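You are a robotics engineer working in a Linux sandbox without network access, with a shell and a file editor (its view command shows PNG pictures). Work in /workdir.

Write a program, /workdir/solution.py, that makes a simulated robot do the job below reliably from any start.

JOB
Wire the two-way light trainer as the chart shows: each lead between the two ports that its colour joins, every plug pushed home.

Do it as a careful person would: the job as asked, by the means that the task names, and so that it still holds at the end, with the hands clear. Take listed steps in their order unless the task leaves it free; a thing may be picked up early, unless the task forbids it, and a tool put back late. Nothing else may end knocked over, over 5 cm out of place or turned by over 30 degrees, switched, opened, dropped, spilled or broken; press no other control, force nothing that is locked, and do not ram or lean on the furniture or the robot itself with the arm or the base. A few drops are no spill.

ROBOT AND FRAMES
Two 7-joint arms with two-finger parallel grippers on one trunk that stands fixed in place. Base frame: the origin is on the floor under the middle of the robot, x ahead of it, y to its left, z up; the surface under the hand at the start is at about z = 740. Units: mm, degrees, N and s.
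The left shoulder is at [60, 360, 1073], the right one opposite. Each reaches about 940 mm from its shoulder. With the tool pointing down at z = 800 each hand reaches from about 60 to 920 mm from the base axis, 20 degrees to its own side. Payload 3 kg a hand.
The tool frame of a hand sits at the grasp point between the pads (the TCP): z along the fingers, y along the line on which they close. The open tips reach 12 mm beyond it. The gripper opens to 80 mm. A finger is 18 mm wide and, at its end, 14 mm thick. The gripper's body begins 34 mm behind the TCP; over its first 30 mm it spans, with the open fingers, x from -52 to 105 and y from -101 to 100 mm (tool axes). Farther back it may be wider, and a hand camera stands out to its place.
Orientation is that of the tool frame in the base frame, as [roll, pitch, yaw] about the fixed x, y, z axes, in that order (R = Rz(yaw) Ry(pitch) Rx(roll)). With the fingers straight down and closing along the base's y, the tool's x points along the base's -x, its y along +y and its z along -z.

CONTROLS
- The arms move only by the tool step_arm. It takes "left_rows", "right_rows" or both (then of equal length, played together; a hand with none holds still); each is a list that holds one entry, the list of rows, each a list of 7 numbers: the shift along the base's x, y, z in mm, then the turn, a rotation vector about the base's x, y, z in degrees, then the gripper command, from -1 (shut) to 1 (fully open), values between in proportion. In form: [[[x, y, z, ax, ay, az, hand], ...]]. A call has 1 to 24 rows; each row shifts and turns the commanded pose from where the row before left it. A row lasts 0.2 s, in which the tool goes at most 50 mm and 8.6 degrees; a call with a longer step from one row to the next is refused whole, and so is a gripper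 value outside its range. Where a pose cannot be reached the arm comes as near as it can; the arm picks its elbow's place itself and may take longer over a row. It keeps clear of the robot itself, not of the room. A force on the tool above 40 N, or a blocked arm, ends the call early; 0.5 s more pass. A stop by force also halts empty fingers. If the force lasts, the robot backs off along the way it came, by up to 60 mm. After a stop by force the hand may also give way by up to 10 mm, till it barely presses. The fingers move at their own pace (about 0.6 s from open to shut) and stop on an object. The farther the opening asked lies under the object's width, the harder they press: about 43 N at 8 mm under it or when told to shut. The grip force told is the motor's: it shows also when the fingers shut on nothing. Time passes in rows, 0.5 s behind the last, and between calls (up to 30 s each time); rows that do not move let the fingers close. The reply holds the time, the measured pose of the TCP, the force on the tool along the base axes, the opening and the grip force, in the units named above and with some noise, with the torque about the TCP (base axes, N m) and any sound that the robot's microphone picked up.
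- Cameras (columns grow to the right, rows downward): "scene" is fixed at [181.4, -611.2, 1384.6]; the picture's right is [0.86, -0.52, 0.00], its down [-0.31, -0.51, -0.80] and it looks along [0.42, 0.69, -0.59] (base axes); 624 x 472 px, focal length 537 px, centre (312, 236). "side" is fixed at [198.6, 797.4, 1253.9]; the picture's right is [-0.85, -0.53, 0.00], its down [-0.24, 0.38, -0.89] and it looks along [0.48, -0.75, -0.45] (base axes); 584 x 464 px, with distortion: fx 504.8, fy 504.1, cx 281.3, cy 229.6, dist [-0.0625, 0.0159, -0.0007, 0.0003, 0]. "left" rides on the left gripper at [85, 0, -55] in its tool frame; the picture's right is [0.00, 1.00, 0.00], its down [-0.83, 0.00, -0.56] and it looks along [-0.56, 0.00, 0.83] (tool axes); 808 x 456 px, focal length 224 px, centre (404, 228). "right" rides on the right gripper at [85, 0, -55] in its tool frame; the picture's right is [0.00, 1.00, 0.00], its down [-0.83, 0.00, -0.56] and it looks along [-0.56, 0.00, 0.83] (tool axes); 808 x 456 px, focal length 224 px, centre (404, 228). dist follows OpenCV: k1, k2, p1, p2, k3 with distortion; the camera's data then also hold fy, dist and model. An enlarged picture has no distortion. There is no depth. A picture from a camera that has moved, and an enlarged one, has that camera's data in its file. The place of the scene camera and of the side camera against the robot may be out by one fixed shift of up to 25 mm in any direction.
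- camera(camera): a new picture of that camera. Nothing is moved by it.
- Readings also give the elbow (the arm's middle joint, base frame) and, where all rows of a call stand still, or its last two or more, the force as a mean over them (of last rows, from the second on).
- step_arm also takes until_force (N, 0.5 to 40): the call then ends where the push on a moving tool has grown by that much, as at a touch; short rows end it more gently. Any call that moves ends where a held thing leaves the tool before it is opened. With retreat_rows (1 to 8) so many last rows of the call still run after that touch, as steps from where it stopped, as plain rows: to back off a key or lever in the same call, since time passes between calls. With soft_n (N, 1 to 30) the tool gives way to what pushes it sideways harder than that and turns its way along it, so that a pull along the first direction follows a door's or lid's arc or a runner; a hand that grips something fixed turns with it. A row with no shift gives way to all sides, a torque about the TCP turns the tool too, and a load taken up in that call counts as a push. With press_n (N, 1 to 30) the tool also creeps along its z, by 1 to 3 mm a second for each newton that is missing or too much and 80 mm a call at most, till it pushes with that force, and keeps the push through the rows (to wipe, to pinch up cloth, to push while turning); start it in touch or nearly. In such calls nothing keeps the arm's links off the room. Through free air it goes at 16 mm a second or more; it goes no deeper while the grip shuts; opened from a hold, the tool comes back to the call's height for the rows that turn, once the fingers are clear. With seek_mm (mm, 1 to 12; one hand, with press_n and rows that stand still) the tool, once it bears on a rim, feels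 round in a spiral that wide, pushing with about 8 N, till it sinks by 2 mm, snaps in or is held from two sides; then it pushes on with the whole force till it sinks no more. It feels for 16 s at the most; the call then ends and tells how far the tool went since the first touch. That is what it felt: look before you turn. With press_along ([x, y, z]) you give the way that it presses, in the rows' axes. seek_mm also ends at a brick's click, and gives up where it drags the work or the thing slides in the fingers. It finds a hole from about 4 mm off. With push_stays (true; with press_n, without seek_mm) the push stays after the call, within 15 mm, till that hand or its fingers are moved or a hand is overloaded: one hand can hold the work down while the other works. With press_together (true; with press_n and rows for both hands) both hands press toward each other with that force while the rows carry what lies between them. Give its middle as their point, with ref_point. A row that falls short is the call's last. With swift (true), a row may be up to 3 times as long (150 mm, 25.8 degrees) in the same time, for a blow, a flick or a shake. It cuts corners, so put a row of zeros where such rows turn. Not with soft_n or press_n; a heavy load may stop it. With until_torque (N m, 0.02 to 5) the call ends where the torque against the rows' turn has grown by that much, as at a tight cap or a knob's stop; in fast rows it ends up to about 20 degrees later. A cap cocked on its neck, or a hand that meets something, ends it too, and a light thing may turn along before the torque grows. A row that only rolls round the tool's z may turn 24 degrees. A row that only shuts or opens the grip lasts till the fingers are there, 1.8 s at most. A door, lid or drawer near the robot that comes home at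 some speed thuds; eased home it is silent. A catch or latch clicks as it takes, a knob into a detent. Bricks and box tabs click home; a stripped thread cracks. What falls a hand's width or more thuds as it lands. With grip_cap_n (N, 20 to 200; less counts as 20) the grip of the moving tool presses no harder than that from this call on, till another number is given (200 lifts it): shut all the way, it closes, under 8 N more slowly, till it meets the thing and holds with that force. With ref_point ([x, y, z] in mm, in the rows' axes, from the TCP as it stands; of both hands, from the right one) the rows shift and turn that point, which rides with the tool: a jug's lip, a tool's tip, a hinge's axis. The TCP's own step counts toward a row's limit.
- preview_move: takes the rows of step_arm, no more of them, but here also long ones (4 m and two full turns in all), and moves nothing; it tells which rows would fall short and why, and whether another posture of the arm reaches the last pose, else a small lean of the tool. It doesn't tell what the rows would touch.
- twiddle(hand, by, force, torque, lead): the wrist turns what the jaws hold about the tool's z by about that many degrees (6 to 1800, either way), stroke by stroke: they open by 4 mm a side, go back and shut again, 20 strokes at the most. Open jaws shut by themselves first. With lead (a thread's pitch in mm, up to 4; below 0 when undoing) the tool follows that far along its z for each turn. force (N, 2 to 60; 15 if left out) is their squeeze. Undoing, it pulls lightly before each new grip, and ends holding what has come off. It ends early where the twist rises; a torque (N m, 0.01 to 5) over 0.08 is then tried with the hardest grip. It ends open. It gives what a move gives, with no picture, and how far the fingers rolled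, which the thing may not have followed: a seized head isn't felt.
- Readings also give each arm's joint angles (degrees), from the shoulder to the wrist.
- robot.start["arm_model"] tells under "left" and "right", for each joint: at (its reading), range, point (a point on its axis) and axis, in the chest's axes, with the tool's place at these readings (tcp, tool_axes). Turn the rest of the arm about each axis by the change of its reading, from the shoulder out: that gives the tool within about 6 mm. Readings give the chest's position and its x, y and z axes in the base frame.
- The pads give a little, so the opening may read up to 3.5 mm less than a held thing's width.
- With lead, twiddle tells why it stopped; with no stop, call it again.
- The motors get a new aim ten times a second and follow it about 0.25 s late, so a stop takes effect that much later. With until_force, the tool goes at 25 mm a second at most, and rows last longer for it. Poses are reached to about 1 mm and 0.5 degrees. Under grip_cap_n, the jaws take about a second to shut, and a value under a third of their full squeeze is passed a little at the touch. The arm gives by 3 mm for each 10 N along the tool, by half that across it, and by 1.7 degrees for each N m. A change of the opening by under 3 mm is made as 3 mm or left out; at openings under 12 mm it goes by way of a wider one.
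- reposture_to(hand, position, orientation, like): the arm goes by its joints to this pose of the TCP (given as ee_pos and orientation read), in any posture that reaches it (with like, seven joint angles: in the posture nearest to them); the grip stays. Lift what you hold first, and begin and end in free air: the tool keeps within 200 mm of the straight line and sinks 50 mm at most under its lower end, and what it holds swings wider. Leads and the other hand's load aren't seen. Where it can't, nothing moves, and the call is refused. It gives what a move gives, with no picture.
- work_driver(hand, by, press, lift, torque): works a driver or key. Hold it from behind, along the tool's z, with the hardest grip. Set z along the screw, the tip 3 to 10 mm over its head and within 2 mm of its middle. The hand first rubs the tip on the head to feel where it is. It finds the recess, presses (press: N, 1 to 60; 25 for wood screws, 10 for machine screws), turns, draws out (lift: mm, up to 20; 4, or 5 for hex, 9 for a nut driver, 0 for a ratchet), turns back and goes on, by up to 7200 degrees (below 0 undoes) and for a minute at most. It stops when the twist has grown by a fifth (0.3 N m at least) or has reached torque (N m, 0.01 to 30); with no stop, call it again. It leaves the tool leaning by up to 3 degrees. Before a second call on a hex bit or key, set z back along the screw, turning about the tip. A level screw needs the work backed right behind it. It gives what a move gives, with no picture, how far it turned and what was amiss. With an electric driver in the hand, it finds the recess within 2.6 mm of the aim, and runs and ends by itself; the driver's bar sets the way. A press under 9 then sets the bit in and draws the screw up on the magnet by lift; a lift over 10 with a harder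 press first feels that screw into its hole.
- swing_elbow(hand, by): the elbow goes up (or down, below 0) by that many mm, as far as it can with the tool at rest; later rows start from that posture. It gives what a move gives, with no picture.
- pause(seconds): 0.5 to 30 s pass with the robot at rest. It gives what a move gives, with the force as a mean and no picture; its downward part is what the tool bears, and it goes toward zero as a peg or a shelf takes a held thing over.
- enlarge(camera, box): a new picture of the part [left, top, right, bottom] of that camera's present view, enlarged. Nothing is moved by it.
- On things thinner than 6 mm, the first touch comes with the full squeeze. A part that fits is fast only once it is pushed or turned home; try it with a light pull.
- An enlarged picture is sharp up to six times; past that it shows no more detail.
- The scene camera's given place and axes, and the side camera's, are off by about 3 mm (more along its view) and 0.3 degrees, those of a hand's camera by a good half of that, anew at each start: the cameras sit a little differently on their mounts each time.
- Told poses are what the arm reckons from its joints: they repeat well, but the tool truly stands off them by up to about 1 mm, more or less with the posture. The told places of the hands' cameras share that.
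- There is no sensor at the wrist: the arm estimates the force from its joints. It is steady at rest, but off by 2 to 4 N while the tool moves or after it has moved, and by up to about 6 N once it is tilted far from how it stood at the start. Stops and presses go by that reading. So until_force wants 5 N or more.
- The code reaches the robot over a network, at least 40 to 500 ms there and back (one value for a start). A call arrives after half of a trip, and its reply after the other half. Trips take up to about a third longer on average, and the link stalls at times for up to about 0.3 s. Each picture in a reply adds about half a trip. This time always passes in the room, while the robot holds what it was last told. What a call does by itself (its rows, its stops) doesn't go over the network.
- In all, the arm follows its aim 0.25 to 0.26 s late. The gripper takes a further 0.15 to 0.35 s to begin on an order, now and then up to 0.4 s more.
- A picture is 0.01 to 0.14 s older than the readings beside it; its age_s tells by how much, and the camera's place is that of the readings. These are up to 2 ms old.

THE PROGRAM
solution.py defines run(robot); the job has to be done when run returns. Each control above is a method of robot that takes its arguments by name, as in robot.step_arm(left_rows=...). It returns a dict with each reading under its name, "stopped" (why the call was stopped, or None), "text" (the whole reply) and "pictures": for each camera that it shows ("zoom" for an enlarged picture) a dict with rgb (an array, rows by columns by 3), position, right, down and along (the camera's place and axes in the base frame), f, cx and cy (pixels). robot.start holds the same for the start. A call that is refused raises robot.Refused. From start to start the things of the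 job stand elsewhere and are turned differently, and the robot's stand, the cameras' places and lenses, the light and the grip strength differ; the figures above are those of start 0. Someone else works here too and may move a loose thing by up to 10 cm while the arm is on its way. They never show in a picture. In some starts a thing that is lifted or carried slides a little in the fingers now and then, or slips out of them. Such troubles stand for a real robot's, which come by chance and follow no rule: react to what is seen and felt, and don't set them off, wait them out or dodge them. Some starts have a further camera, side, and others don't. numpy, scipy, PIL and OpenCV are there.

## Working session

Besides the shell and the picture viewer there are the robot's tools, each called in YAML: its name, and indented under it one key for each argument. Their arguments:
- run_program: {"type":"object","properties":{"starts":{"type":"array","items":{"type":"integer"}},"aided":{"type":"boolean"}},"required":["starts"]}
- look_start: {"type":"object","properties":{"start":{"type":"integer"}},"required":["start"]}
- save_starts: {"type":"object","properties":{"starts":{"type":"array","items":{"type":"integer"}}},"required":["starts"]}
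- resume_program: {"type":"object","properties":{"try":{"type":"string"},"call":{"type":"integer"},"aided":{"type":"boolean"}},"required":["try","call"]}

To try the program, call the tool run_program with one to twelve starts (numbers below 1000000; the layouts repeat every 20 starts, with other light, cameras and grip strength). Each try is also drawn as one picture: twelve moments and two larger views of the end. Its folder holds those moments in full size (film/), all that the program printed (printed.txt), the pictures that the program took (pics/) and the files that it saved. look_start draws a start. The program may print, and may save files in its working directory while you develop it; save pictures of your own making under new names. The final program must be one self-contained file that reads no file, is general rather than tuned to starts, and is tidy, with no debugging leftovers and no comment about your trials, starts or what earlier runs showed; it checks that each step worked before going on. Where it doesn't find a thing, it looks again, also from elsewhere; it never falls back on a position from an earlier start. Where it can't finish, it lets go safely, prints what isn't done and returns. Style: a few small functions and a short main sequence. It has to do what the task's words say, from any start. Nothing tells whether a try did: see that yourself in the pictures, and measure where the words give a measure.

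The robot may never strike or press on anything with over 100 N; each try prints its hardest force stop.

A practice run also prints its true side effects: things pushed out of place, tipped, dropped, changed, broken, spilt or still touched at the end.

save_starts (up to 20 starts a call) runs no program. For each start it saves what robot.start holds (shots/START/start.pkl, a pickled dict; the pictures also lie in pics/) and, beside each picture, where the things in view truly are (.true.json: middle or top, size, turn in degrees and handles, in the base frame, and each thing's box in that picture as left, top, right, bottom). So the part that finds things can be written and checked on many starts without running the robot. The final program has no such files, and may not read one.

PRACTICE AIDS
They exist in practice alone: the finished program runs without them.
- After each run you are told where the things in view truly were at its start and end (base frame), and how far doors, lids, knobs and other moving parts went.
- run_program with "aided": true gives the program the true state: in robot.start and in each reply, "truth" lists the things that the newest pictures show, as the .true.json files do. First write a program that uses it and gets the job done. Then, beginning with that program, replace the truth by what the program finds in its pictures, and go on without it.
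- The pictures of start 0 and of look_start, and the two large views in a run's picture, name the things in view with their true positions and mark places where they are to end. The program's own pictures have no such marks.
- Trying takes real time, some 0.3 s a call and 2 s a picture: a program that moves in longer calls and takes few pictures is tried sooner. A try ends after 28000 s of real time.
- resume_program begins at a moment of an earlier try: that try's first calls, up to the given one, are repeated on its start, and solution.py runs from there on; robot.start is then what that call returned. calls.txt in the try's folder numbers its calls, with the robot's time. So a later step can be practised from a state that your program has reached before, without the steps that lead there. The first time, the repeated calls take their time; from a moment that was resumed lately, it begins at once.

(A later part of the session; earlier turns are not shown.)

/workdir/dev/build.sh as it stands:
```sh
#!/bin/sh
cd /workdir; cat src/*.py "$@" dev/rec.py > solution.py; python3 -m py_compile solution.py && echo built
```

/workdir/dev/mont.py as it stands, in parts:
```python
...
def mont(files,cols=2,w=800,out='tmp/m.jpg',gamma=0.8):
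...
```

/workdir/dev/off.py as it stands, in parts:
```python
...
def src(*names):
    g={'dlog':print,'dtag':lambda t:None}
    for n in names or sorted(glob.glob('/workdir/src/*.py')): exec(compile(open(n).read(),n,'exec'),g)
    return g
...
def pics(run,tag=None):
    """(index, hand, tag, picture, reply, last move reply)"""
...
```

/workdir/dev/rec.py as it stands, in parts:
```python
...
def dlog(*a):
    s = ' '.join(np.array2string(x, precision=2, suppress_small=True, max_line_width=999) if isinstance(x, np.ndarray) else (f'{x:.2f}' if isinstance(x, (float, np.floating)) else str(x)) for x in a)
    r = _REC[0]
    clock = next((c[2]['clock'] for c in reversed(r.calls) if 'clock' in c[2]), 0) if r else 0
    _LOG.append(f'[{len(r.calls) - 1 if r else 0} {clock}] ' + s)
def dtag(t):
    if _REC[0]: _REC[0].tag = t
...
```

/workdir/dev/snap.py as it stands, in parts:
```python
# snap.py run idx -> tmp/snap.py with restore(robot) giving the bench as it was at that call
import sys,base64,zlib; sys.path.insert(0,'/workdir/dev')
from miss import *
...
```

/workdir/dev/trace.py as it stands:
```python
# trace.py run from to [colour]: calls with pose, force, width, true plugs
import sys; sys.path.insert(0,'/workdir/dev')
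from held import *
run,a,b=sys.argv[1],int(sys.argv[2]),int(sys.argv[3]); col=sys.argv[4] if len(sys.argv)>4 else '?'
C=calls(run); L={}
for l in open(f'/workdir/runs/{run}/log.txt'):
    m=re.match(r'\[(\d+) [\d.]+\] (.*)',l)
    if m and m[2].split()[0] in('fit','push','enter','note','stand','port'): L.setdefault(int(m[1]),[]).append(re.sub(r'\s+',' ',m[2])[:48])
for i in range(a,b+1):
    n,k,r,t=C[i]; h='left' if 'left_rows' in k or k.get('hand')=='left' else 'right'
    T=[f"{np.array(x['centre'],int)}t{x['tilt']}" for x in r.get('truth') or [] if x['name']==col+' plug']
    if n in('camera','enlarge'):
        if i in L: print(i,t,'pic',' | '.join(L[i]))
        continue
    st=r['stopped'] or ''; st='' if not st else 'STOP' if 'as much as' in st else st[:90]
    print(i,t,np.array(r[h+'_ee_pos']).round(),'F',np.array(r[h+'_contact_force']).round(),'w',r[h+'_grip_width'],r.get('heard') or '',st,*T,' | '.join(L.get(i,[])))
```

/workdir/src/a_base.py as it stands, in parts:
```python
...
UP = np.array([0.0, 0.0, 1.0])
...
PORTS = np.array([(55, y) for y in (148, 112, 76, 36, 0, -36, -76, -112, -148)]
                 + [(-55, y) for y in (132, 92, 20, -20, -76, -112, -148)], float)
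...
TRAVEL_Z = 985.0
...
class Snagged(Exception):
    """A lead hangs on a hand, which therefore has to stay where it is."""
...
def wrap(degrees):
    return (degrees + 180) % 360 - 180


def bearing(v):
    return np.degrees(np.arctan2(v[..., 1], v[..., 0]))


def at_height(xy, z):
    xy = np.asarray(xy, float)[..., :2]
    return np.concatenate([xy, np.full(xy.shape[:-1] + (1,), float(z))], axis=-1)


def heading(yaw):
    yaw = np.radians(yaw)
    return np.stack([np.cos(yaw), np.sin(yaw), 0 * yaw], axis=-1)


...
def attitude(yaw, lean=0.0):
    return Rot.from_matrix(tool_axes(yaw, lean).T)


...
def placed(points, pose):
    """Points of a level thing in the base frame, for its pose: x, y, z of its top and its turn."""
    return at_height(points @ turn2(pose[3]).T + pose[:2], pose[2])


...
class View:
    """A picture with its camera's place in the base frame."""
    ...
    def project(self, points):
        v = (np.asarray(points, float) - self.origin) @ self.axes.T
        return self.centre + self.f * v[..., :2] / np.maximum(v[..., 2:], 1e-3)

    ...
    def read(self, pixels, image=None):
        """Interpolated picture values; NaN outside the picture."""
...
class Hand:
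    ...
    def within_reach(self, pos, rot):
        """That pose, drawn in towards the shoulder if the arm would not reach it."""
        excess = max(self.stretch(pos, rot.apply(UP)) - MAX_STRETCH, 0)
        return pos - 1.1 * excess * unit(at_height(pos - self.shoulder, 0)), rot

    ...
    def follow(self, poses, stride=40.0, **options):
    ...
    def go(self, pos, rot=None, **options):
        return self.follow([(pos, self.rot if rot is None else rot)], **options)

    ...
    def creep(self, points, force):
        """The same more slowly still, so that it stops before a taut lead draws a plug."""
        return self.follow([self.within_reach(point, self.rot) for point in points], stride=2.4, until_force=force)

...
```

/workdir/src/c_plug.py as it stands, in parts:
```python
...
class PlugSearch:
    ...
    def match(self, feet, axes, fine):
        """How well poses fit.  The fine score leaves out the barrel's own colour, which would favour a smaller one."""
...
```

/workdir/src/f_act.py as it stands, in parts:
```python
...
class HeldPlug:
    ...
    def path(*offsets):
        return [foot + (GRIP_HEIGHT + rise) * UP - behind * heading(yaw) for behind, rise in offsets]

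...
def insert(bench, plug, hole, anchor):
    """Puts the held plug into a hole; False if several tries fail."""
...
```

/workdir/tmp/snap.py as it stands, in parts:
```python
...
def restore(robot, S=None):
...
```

View /workdir/tmp/a.jpg

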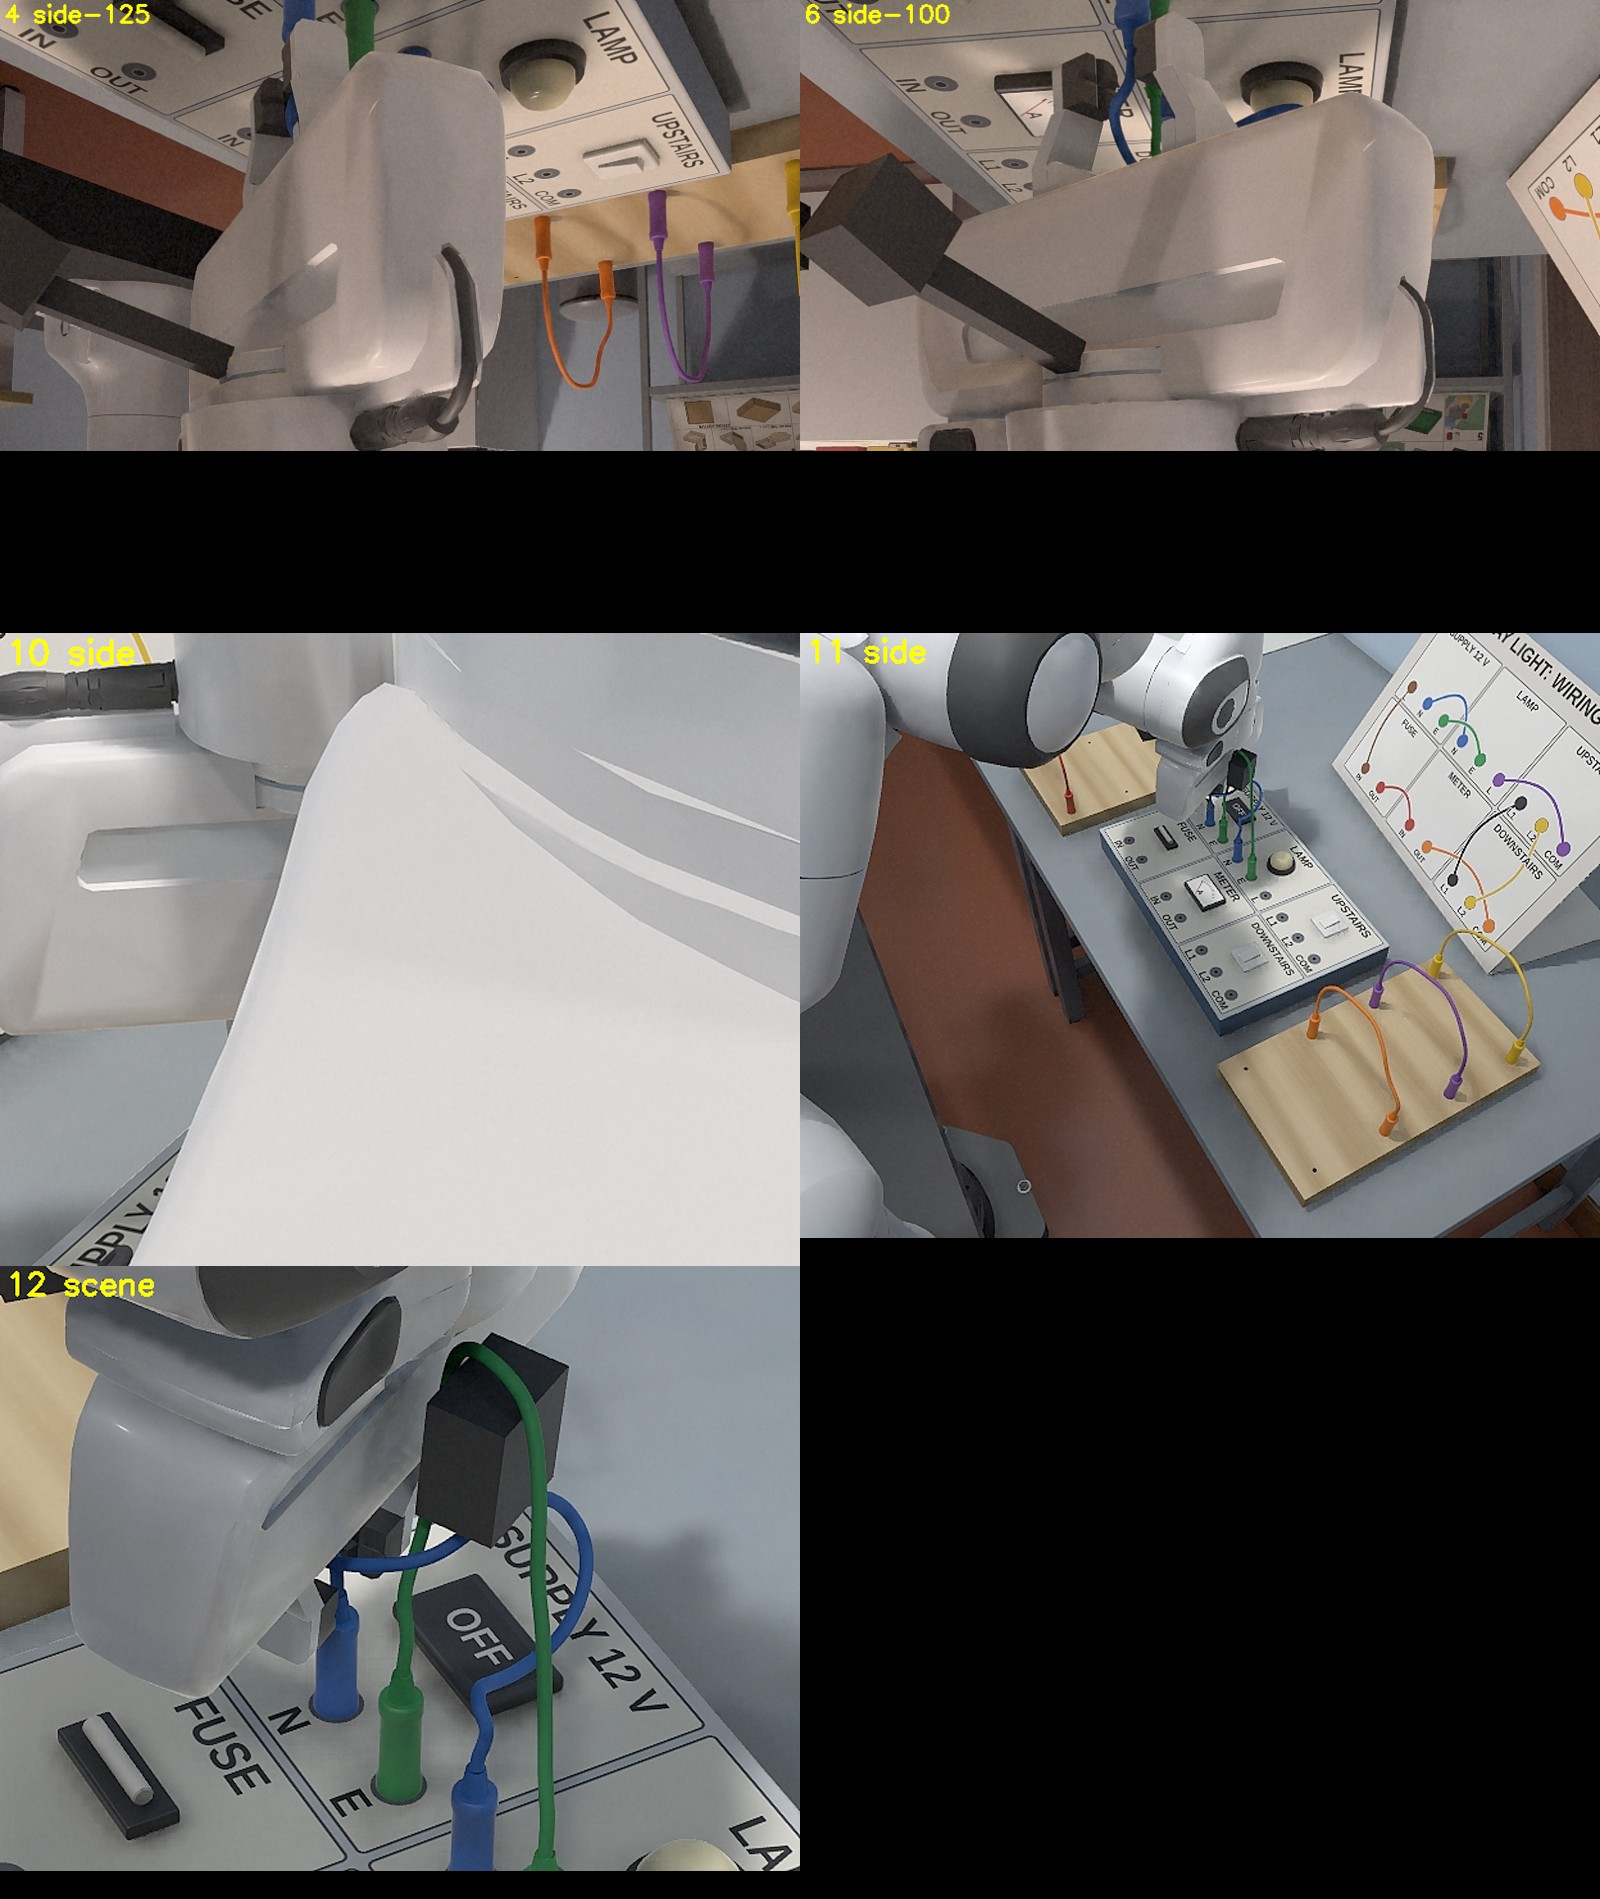

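```bash
cd /workdir && cat > dev/e22.py <<'E'

def withdraw(bench, hand):
    """Lets go and rises clear of the leads, feeling for any that has caught on a finger or the camera."""
    def rise(z, force):
        return hand.pos[2] > z or hand.creep([at_height(hand.pos, z)], max(force + min(hand.force[2] + 3, 0), 5))

    dtag('release')
    yaw, lean, clear = hand.yaw, hand.lean, bench.trainer[2] + 62
    hand.go(hand.pos + 4 * UP)
    if not rise(clear, 6.5):
        hand.go(hand.pos - 8 * UP)
    low = hand.pos
    for force, (back, left, turn) in itertools.product((6.5, 9, 14), ESCAPES):
        if turn:
            hand.follow([(low, hand.rot), hand.within_reach(low, attitude(yaw + turn, lean))], stride=4, until_force=force + 2)
            dlog('note', 'turned', hand.pos - low, hand.yaw - yaw, hand.force); peek(hand)
            rise(clear, force)
        place = at_height(low - back * heading(hand.yaw) + left * heading(hand.yaw + 90), hand.pos[2] if turn else low[2])
        hand.creep([place, place + 6 * UP], force + 2)
        if hand.force[2] > -force and rise(TRAVEL_Z - 45, force):
            return
        dlog('note', 'caught', hand.pos - low, hand.force); peek(hand)
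        hand.go(at_height(hand.pos, min(low[2], hand.pos[2])), stride=10)
        if turn:
            hand.follow([(low, hand.rot), (low, attitude(yaw, lean))], stride=4, until_force=force + 2)
    raise Snagged('a lead hangs on the %s hand' % hand.name)

ESCAPES = ((40, 0, 0), (20, 0, -50), (20, 0, 50), (-45, 0, 0), (80, 0, 0), (0, 0, 0), (0, 50, 0), (0, -50, 0))

def peek(hand):
    global SCENE
    SCENE = globals().get('SCENE') or View(hand.robot.camera(camera='scene')['pictures']['scene'])
    u, v = SCENE.project(hand.pos + 30 * UP + 30 * heading(hand.yaw))
    dtag('peek'); hand.robot.enlarge(camera='scene', box=[int(u - 70), int(v - 56), int(u + 70), int(v + 56)])

def run(robot):
    bench = restore(robot)
    hand = min(bench.hands, key=lambda h: h.pos[2]); hand.opening = 24.0
    withdraw(bench, hand); peek(hand)
    print([l[l.index(']') + 7:] for l in _LOG if 'note' in l])
E
dev/build.sh tmp/snap.py dev/e22.py; cat > dev/peeks.py <<'E'
import sys; sys.path.insert(0,'/workdir/dev')
from off import *; from mont import mont
ims=[]
for run in sys.argv[3:]:
  for p in pics(run,'peek'):
    if p[3]['f']<1000: continue
    im=p[3]['rgb'][:,:,::-1].copy(); cv2.putText(im,f'{run} {p[0]}',(4,22),0,.8,(0,255,255),2); ims.append(im)
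mont(ims[:12],int(sys.argv[1]),int(sys.argv[2]),out='/workdir/tmp/a.jpg',gamma=.75)
E
```

```text
built
```

resume_program:
  try: "041_start58"
  call: 156
  aided: true

```text
start 58: the program ran to its end; ended at 474 s after 69 calls; force stops 0; side effects: none; picture: runs/044_start58/film.png
truly, at the start (base frame, mm): red lead middle [474.0, 204.0, 850.0]; red plug middle [474.0, 269.0, 773.0], turned -90.0 degrees; red plug middle [474.0, 139.0, 773.0], turned -90.0 degrees; green lead middle [559.0, 204.0, 850.0]; green plug middle [559.0, 269.0, 773.0], turned -90.0 degrees; green plug middle [559.0, 139.0, 773.0], turned -90.0 degrees; black lead middle [644.0, 204.0, 850.0]; black plug middle [644.0, 269.0, 773.0], turned -90.0 degrees; black plug middle [644.0, 139.0, 773.0], turned -90.0 degrees; brown lead middle [729.0, 204.0, 850.0]; brown plug middle [729.0, 269.0, 773.0], turned -90.0 degrees; brown plug middle [729.0, 139.0, 773.0], turned -90.0 degrees; blue lead middle [474.0, -396.0, 850.0]; blue plug middle [474.0, -331.0, 773.0], turned -90.0 degrees; blue plug middle [474.0, -461.0, 773.0], turned -90.0 degrees; orange lead middle [559.0, -396.0, 850.0]
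truly, at the end (base frame, mm): red lead middle [473.0, 204.0, 850.0]; red plug middle [474.0, 269.0, 773.0], turned -92.0 degrees; red plug middle [474.0, 139.0, 773.0], turned -88.0 degrees; green lead middle [633.0, -43.0, 864.0]; green plug middle [620.0, -31.0, 792.0], turned 141.0 degrees; green plug middle [617.0, -106.0, 793.0], turned -64.0 degrees; black lead middle [634.0, 182.0, 837.0]; black plug middle [643.0, 268.0, 773.0], turned -90.0 degrees; black plug middle [645.0, 139.0, 773.0], turned -90.0 degrees; brown lead middle [729.0, 204.0, 850.0]; brown plug middle [729.0, 269.0, 773.0], turned -90.0 degrees; brown plug middle [729.0, 139.0, 773.0], turned -90.0 degrees; blue lead middle [641.0, -33.0, 838.0]; blue plug middle [618.0, -70.0, 791.0], turned -105.0 degrees; blue plug middle [620.0, 6.0, 791.0], turned -5.0 degrees; orange lead middle [563.0, -391.0, 849.0]
['caught [-15.2  23.   -1.5] [ 2.5 -3.2 -1.7]', 'turned [0.2 1.1 1.8] 310.25 [0.  0.6 0.6]', 'caught [ 7.1 18.7  6. ] [-0.6 -2.8 -3.8]', 'turned [-2.4 -3.5 -5.3] 40.15 [ 0.1 -1.2 -2. ]', 'caught [-17.9   6.   -2. ] [ 0.4 -2.6 -5.7]', 'caught [ 11.2 -19.7   6.3] [-0.3 -1.1 -1.4]', 'caught [ 10.2 -16.1   7.7] [ 1.2 -1.5 -5.1]', 'caught [-0.5 -0.4  8.6] [ 2.2 -0.6 -3.4]', 'caught [12.   6.9  3.4] [-1.4 -2.4 -2. ]', 'caught [-9.2 -5.2  9.8] [ 2.2  1.  -3.7]', 'caught [-20.7  28.9  -2.5] [ 2.2 -2.5 -2.6]', 'turned [-0.9  1.6  1.9] 310.15 [ 0.9  0.2 -0.4]', 'caught [ 6.6 17.9  5.5] [ 1.3 -2.9 -5.3]', 'turned [-4.  -3.3 -5.5] 45.88 [-1.3 -3.8 -4.2]', 'caught [-19.2   3.2   5.2] [-2.6 -8.2 -9.9]']
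```

```bash
cd /workdir && python3 dev/peeks.py 3 560 044_start58; python3 dev/trace.py 044_start58 3 24 green | cut -c1-150
```

```text
3 release [618.   5. 802.] F [-0. -0. -0.] w 24.3   [619 -30 791]t0 [ 617 -106  791]t0 
4 release [618.   4. 834.] F [ 0. -2. -3.] w 24.3  STOP [620 -30 791]t1 [ 617 -106  791]t1 
5 release [619.   6. 827.] F [ 2. -0.  2.] w 24.3   [620 -30 791]t1 [ 617 -106  791]t1 
6 release [604.  29. 824.] F [ 1. -4. -5.] w 24.3  STOP [619 -30 791]t2 [ 617 -106  791]t2 
7 release [604.  28. 825.] F [ 2. -3. -2.] w 24.3  STOP [619 -30 791]t2 [ 617 -106  791]t2 note caught [-15.2 23. -1.5] [ 2.5 -3.2 -1.7]
10 peek [604.  29. 825.] F [-1. -5. -3.] w 24.3   [619 -30 791]t2 [ 617 -105  791]t3 
11 peek [619.   7. 828.] F [0. 1. 1.] w 24.3   [619 -30 791]t0 [ 617 -106  791]t0 note turned [0.2 1.1 1.8] 310.25 [0. 0.6 0.6]
13 peek [619.   6. 837.] F [ 2. -0. -3.] w 24.3  STOP [619 -30 791]t0 [ 617 -106  791]t1 
14 peek [625.  24. 833.] F [ 1. -4. -4.] w 24.3  STOP [619 -30 791]t1 [ 617 -105  791]t3 
15 peek [626.  24. 833.] F [-1. -3. -4.] w 24.3  STOP [619 -30 791]t1 [ 617 -105  791]t3 note caught [ 7.1 18.7 6. ] [-0.6 -2.8 -3.8]
17 peek [625.  25. 828.] F [2. 1. 0.] w 24.3   [619 -30 791]t1 [ 617 -106  791]t2 
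18 peek [619.   6. 826.] F [ 1. -0. -0.] w 24.3   [619 -30 791]t0 [ 617 -106  791]t0 
19 peek [616.   2. 821.] F [ 0. -1. -2.] w 24.3  STOP [620 -30 791]t1 [ 618 -106  792]t3 note turned [-2.4 -3.5 -5.3] 40.15 [ 0.1 -1.2 -2
21 peek [615.   2. 823.] F [-1. -4. -3.] w 24.3  STOP [620 -30 791]t1 [ 618 -106  792]t3 
22 peek [601.  12. 824.] F [ 0. -5. -2.] w 24.3  STOP [620 -30 791]t1 [ 617 -105  792]t3 
23 peek [601.  12. 825.] F [ 0. -3. -6.] w 24.3  STOP [620 -30 791]t1 [ 617 -105  792]t3 note caught [-17.9 6. -2. ] [ 0.4 -2.6 -5.7]
```

View /workdir/tmp/a.jpg

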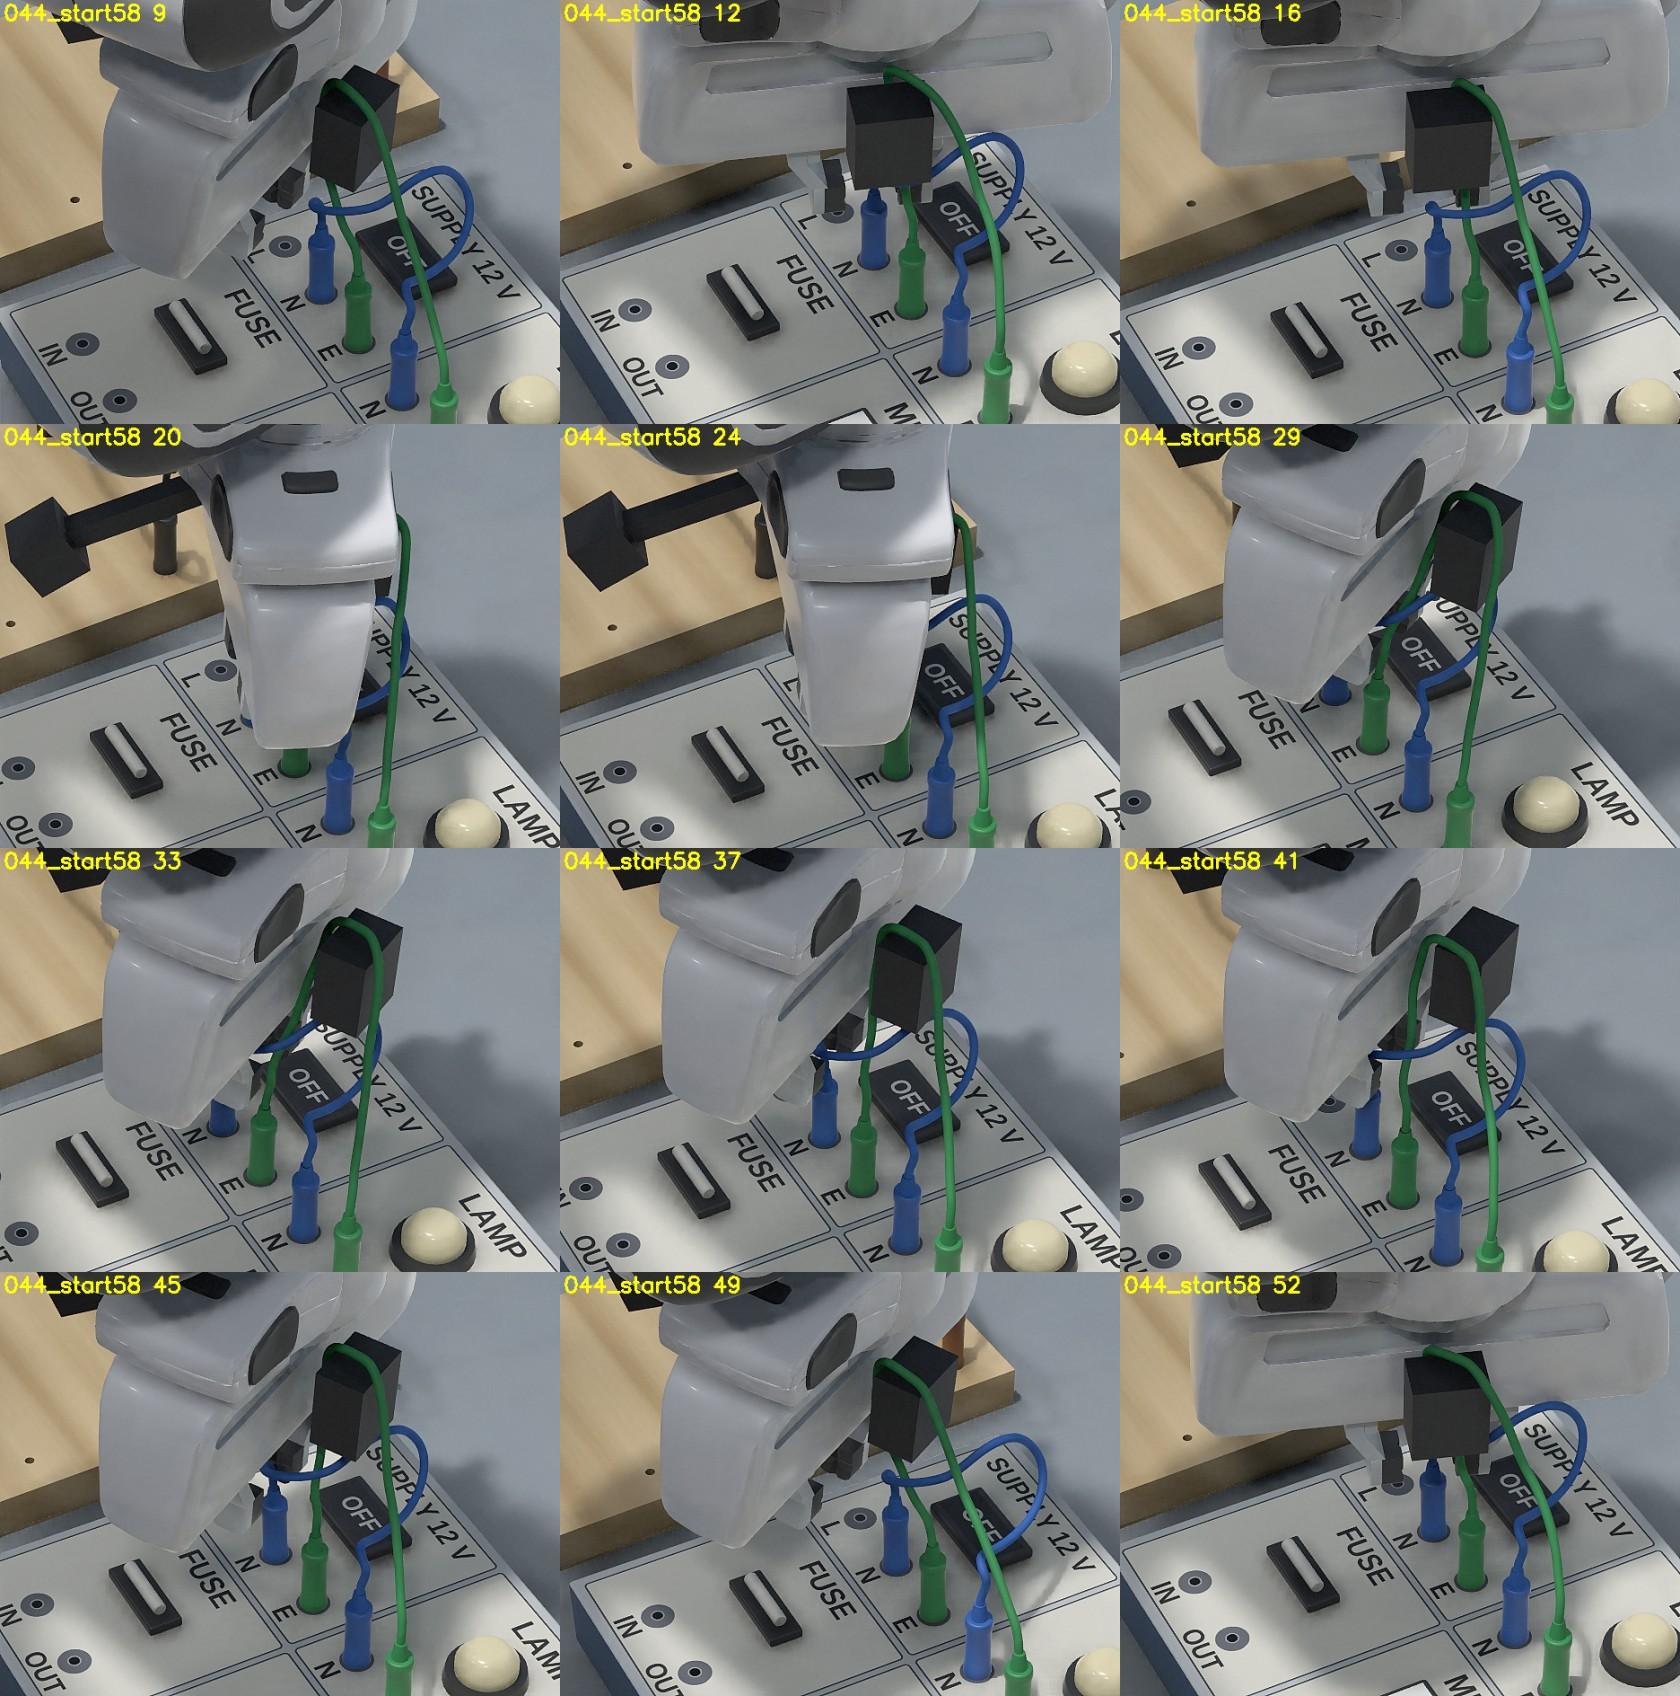

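```bash
cd /workdir && cat > dev/front.py <<'E'
# for each placement: nearest other plug/arch to the front box, and catches
import sys,re; sys.path.insert(0,'/workdir/dev')
from off import *
g=src(); globals().update(g)
SH='SL SN SE LN LE LL U1 U2 UC FI FO MI MO D1 D2 DC'.split()+['r']*16
rows=[]
for d in sorted(sum([glob.glob(f'/workdir/runs/{a}_*') for a in sys.argv[1:]],[])):
    L=open(d+'/log.txt').read(); T=np.array(re.findall(r'\] cal \w+ \[.*?\] \[(.*?)\]',L)[-1].split(),float)
    st={}; parts=L.split('MOVE ')[1:]
    for p in parts:
        q=re.match(r'(.*) (left|right) \[(.*?)\] \[(.*?)\]',p); h=[int(x) for x in q[3].split()]; v=[float(x) for x in q[4].split()]
        if len(v)<6 or 'push' not in p or 'hangs' in p: 
            if 'push' in p: st[q[1]]={h[1],h[2]}
            continue
        P=placed(PORTS,T); yaw=v[1]; out=[]
        for n,s in st.items():
            if n==q[1]: continue
            s=sorted(s)
            for a,b in itertools.permutations(s):
                if a<16:
                    o=P[a]-P[h[1]]; ah,le=o@heading(yaw),o@heading(yaw+90)
                    if 0<ah<75 and abs(le)<45: out.append(f'{SH[a]}({ah:.0f},{le:.0f})'+(f'dir{wrap(bearing(P[b]-P[a])-yaw):.0f}' if b<16 else ''))
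        st[q[1]]={h[1],h[2]}
        n=p.count('note caught')
        if out or n: rows.append((SH[h[1]],q[1][:10],q[2][0],' '.join(out),int(v[2]),n,os.path.basename(d)))
from collections import defaultdict
G=defaultdict(list)
for r in rows: G[r[0],r[1]].append(r)
for k,v in sorted(G.items()):
    print('==',k,len(v),'catches',[r[5] for r in v if r[5]])
    if k[0] in('SN','LE'):
        for r in sorted(v,key=lambda r:r[3]): print('   ',*r[2:])
E
python3 dev/front.py 025 027 041 2>&1 | cut -c1-120 | awk '/==/{p=($0~/SN.*SUPPLY N/)} /==/||p'
```

```text
== ('D2', 'UPSTAIRS L') 2 catches [1, 1]
== ('DC', 'METER OUT ') 8 catches [1, 1, 1, 1, 1, 1, 1, 1]
== ('FI', 'SUPPLY L -') 1 catches [17]
== ('FO', 'FUSE OUT -') 8 catches []
== ('LE', 'SUPPLY E -') 23 catches []
== ('LL', 'LAMP L - U') 23 catches []
== ('LN', 'SUPPLY N -') 1 catches [1]
== ('MO', 'METER OUT ') 24 catches [1, 3, 5, 5, 4, 4]
== ('SE', 'SUPPLY E -') 3 catches [1, 1]
== ('SL', 'SUPPLY L -') 12 catches []
== ('SN', 'SUPPLY N -') 24 catches [4, 3, 3, 1, 16]
    r SE(28,-22)dir-87 4 0 027_start21
    l SE(29,-21)dir-36 4 3 027_start30
    l SE(29,-21)dir-36 4 0 041_start30
    l SE(29,-21)dir-36 4 0 041_start50
    r SE(29,-22)dir-37 4 0 041_start41
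    l SE(30,-19)dir-131 -11 0 027_start32
    r SE(30,-19)dir-32 4 16 041_start58
    l SE(31,-19)dir-130 -11 0 041_start52
    l SE(31,19)dir31 4 0 027_start28
    l SE(31,19)dir31 4 1 041_start48
    l SE(33,-14)dir-22 4 0 041_start54
    l SE(33,-14)dir-23 4 4 027_start14
    l SE(33,-14)dir-23 4 3 027_start34
    r SE(33,-15)dir-24 4 0 027_start16
    r SE(33,-15)dir-24 4 0 027_start36
    l SE(34,-12)dir-20 -4 0 027_start35
    l SE(34,-12)dir-20 4 0 041_start43
    l SE(34,-12)dir-20 -4 0 041_start55
    l SE(34,-13)dir-21 4 0 027_start38
    l SE(34,12) 4 0 027_start39
    l SE(34,12)dir20 4 0 027_start19
    l SE(34,12)dir20 4 0 041_start39
    l SE(34,12)dir20 4 0 041_start57
    l SE(35,-7)dir-11 4 0 041_start46
== ('U2', 'UPSTAIRS L') 9 catches []
== ('UC', 'LAMP L - U') 9 catches [1]
```

```bash
cd /workdir && python3 - <<'E'
s=open('dev/e22.py').read()
tail=s[s.index('def peek'):]
open('dev/e22.py','w').write('''

def withdraw(bench, hand):
    """Lets go and rises clear of the leads, feeling for any that has caught on a finger or the camera."""
    def rise(z, force):
        return hand.pos[2] > z or hand.creep([at_height(hand.pos, z)], max(force + min(hand.force[2] + 3, 0), 5))

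    dtag('release')
    low, frame = hand.pos, np.array([-heading(hand.yaw), heading(hand.yaw + 90), UP])
    hand.go(hand.pos + 4 * UP)
    for force, way in itertools.product((6.5, 9, 14), ESCAPES):
        way = low + np.array(way) @ frame
        hand.creep([*way, way[-1] + 6 * UP], force + 2); peek(hand)
        if hand.force[2] > -force and rise(TRAVEL_Z - 45, force):
            return
        dlog('note', 'caught', frame @ (hand.pos - low), hand.force); peek(hand)
        hand.creep([*way[:-1][::-1], low][-2:], force + 2)
    raise Snagged('a lead hangs on the %s hand' % hand.name)

ESCAPES = (((0, 0, 33), (40, 0, 33)), ((18, 0, 0), (18, -45, 0), (40, -45, 15)), ((18, 0, 0), (18, 45, 0), (40, 45, 15)))

'''+tail)
E
dev/build.sh tmp/snap.py dev/e22.py
```

```text
built
```

resume_program:
  try: "041_start58"
  call: 156
  aided: true

```text
start 58: the program ran to its end; ended at 397 s after 15 calls; force stops 0; side effects: none; picture: runs/045_start58/film.png
truly, at the start (base frame, mm): red lead middle [474.0, 204.0, 850.0]; red plug middle [474.0, 269.0, 773.0], turned -90.0 degrees; red plug middle [474.0, 139.0, 773.0], turned -90.0 degrees; green lead middle [559.0, 204.0, 850.0]; green plug middle [559.0, 269.0, 773.0], turned -90.0 degrees; green plug middle [559.0, 139.0, 773.0], turned -90.0 degrees; black lead middle [644.0, 204.0, 850.0]; black plug middle [644.0, 269.0, 773.0], turned -90.0 degrees; black plug middle [644.0, 139.0, 773.0], turned -90.0 degrees; brown lead middle [729.0, 204.0, 850.0]; brown plug middle [729.0, 269.0, 773.0], turned -90.0 degrees; brown plug middle [729.0, 139.0, 773.0], turned -90.0 degrees; blue lead middle [474.0, -396.0, 850.0]; blue plug middle [474.0, -331.0, 773.0], turned -90.0 degrees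; blue plug middle [474.0, -461.0, 773.0], turned -90.0 degrees; orange lead middle [559.0, -396.0, 850.0]
truly, at the end (base frame, mm): red lead middle [473.0, 204.0, 850.0]; red plug middle [474.0, 269.0, 773.0], turned -92.0 degrees; red plug middle [474.0, 139.0, 773.0], turned -88.0 degrees; green lead middle [621.0, -46.0, 866.0]; green plug middle [619.0, -30.0, 791.0], turned 140.0 degrees; green plug middle [617.0, -106.0, 791.0], turned -70.0 degrees; black lead middle [634.0, 182.0, 837.0]; black plug middle [643.0, 268.0, 773.0], turned -90.0 degrees; black plug middle [645.0, 139.0, 773.0], turned -90.0 degrees; brown lead middle [729.0, 204.0, 850.0]; brown plug middle [729.0, 269.0, 773.0], turned -90.0 degrees; brown plug middle [729.0, 139.0, 773.0], turned -90.0 degrees; blue lead middle [638.0, -33.0, 841.0]; blue plug middle [618.0, -70.0, 791.0], turned -105.0 degrees; blue plug middle [621.0, 6.0, 791.0], turned -17.0 degrees; orange lead middle [563.0, -391.0, 849.0]
['caught [-0.14 -2.96 26.2 ] [ 0.7 -1.3 -5.3]']
```

```bash
cd /workdir && python3 dev/peeks.py 3 560 045_start58; python3 dev/trace.py 045_start58 3 24 green 2>&1| cut -c1-150
```

```text
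3 release [618.   5. 802.] F [-0. -0. -0.] w 24.3   [619 -30 791]t0 [ 617 -106  791]t0 
4 release [619.   5. 835.] F [ 0. -1. -4.] w 24.3  STOP [620 -30 791]t1 [ 617 -106  791]t2 
7 peek [618.   5. 836.] F [ 1. -1. -5.] w 24.3  STOP [620 -30 791]t1 [ 617 -106  791]t1 note caught [-0.14 -2.96 26.2 ] [ 0.7 -1.3 -5.3]
9 peek [621.   7. 810.] F [2. 0. 1.] w 24.3   [620 -30 791]t1 [ 617 -106  791]t0 
10 peek [577.   3. 810.] F [1. 2. 0.] w 24.3   [619 -30 791]t0 [ 617 -106  791]t0 
11 peek [560.  19. 830.] F [ 1. -1. -3.] w 24.3   [619 -30 791]t0 [ 617 -106  791]t0 
13 peek [560.  18. 887.] F [ 1.  1. -2.] w 24.3   [619 -30 791]t0 [ 617 -106  791]t0 
14 peek [560.  19. 940.] F [ 1. -0. -2.] w 24.3   [619 -30 791]t0 [ 617 -106  791]t0 
Traceback (most recent call last):
  File "/workdir/dev/trace.py", line 10, in <module>
    n,k,r,t=C[i]; h='left' if 'left_rows' in k or k.get('hand')=='left' else 'right'
            ~^^^
IndexError: list index out of range
```

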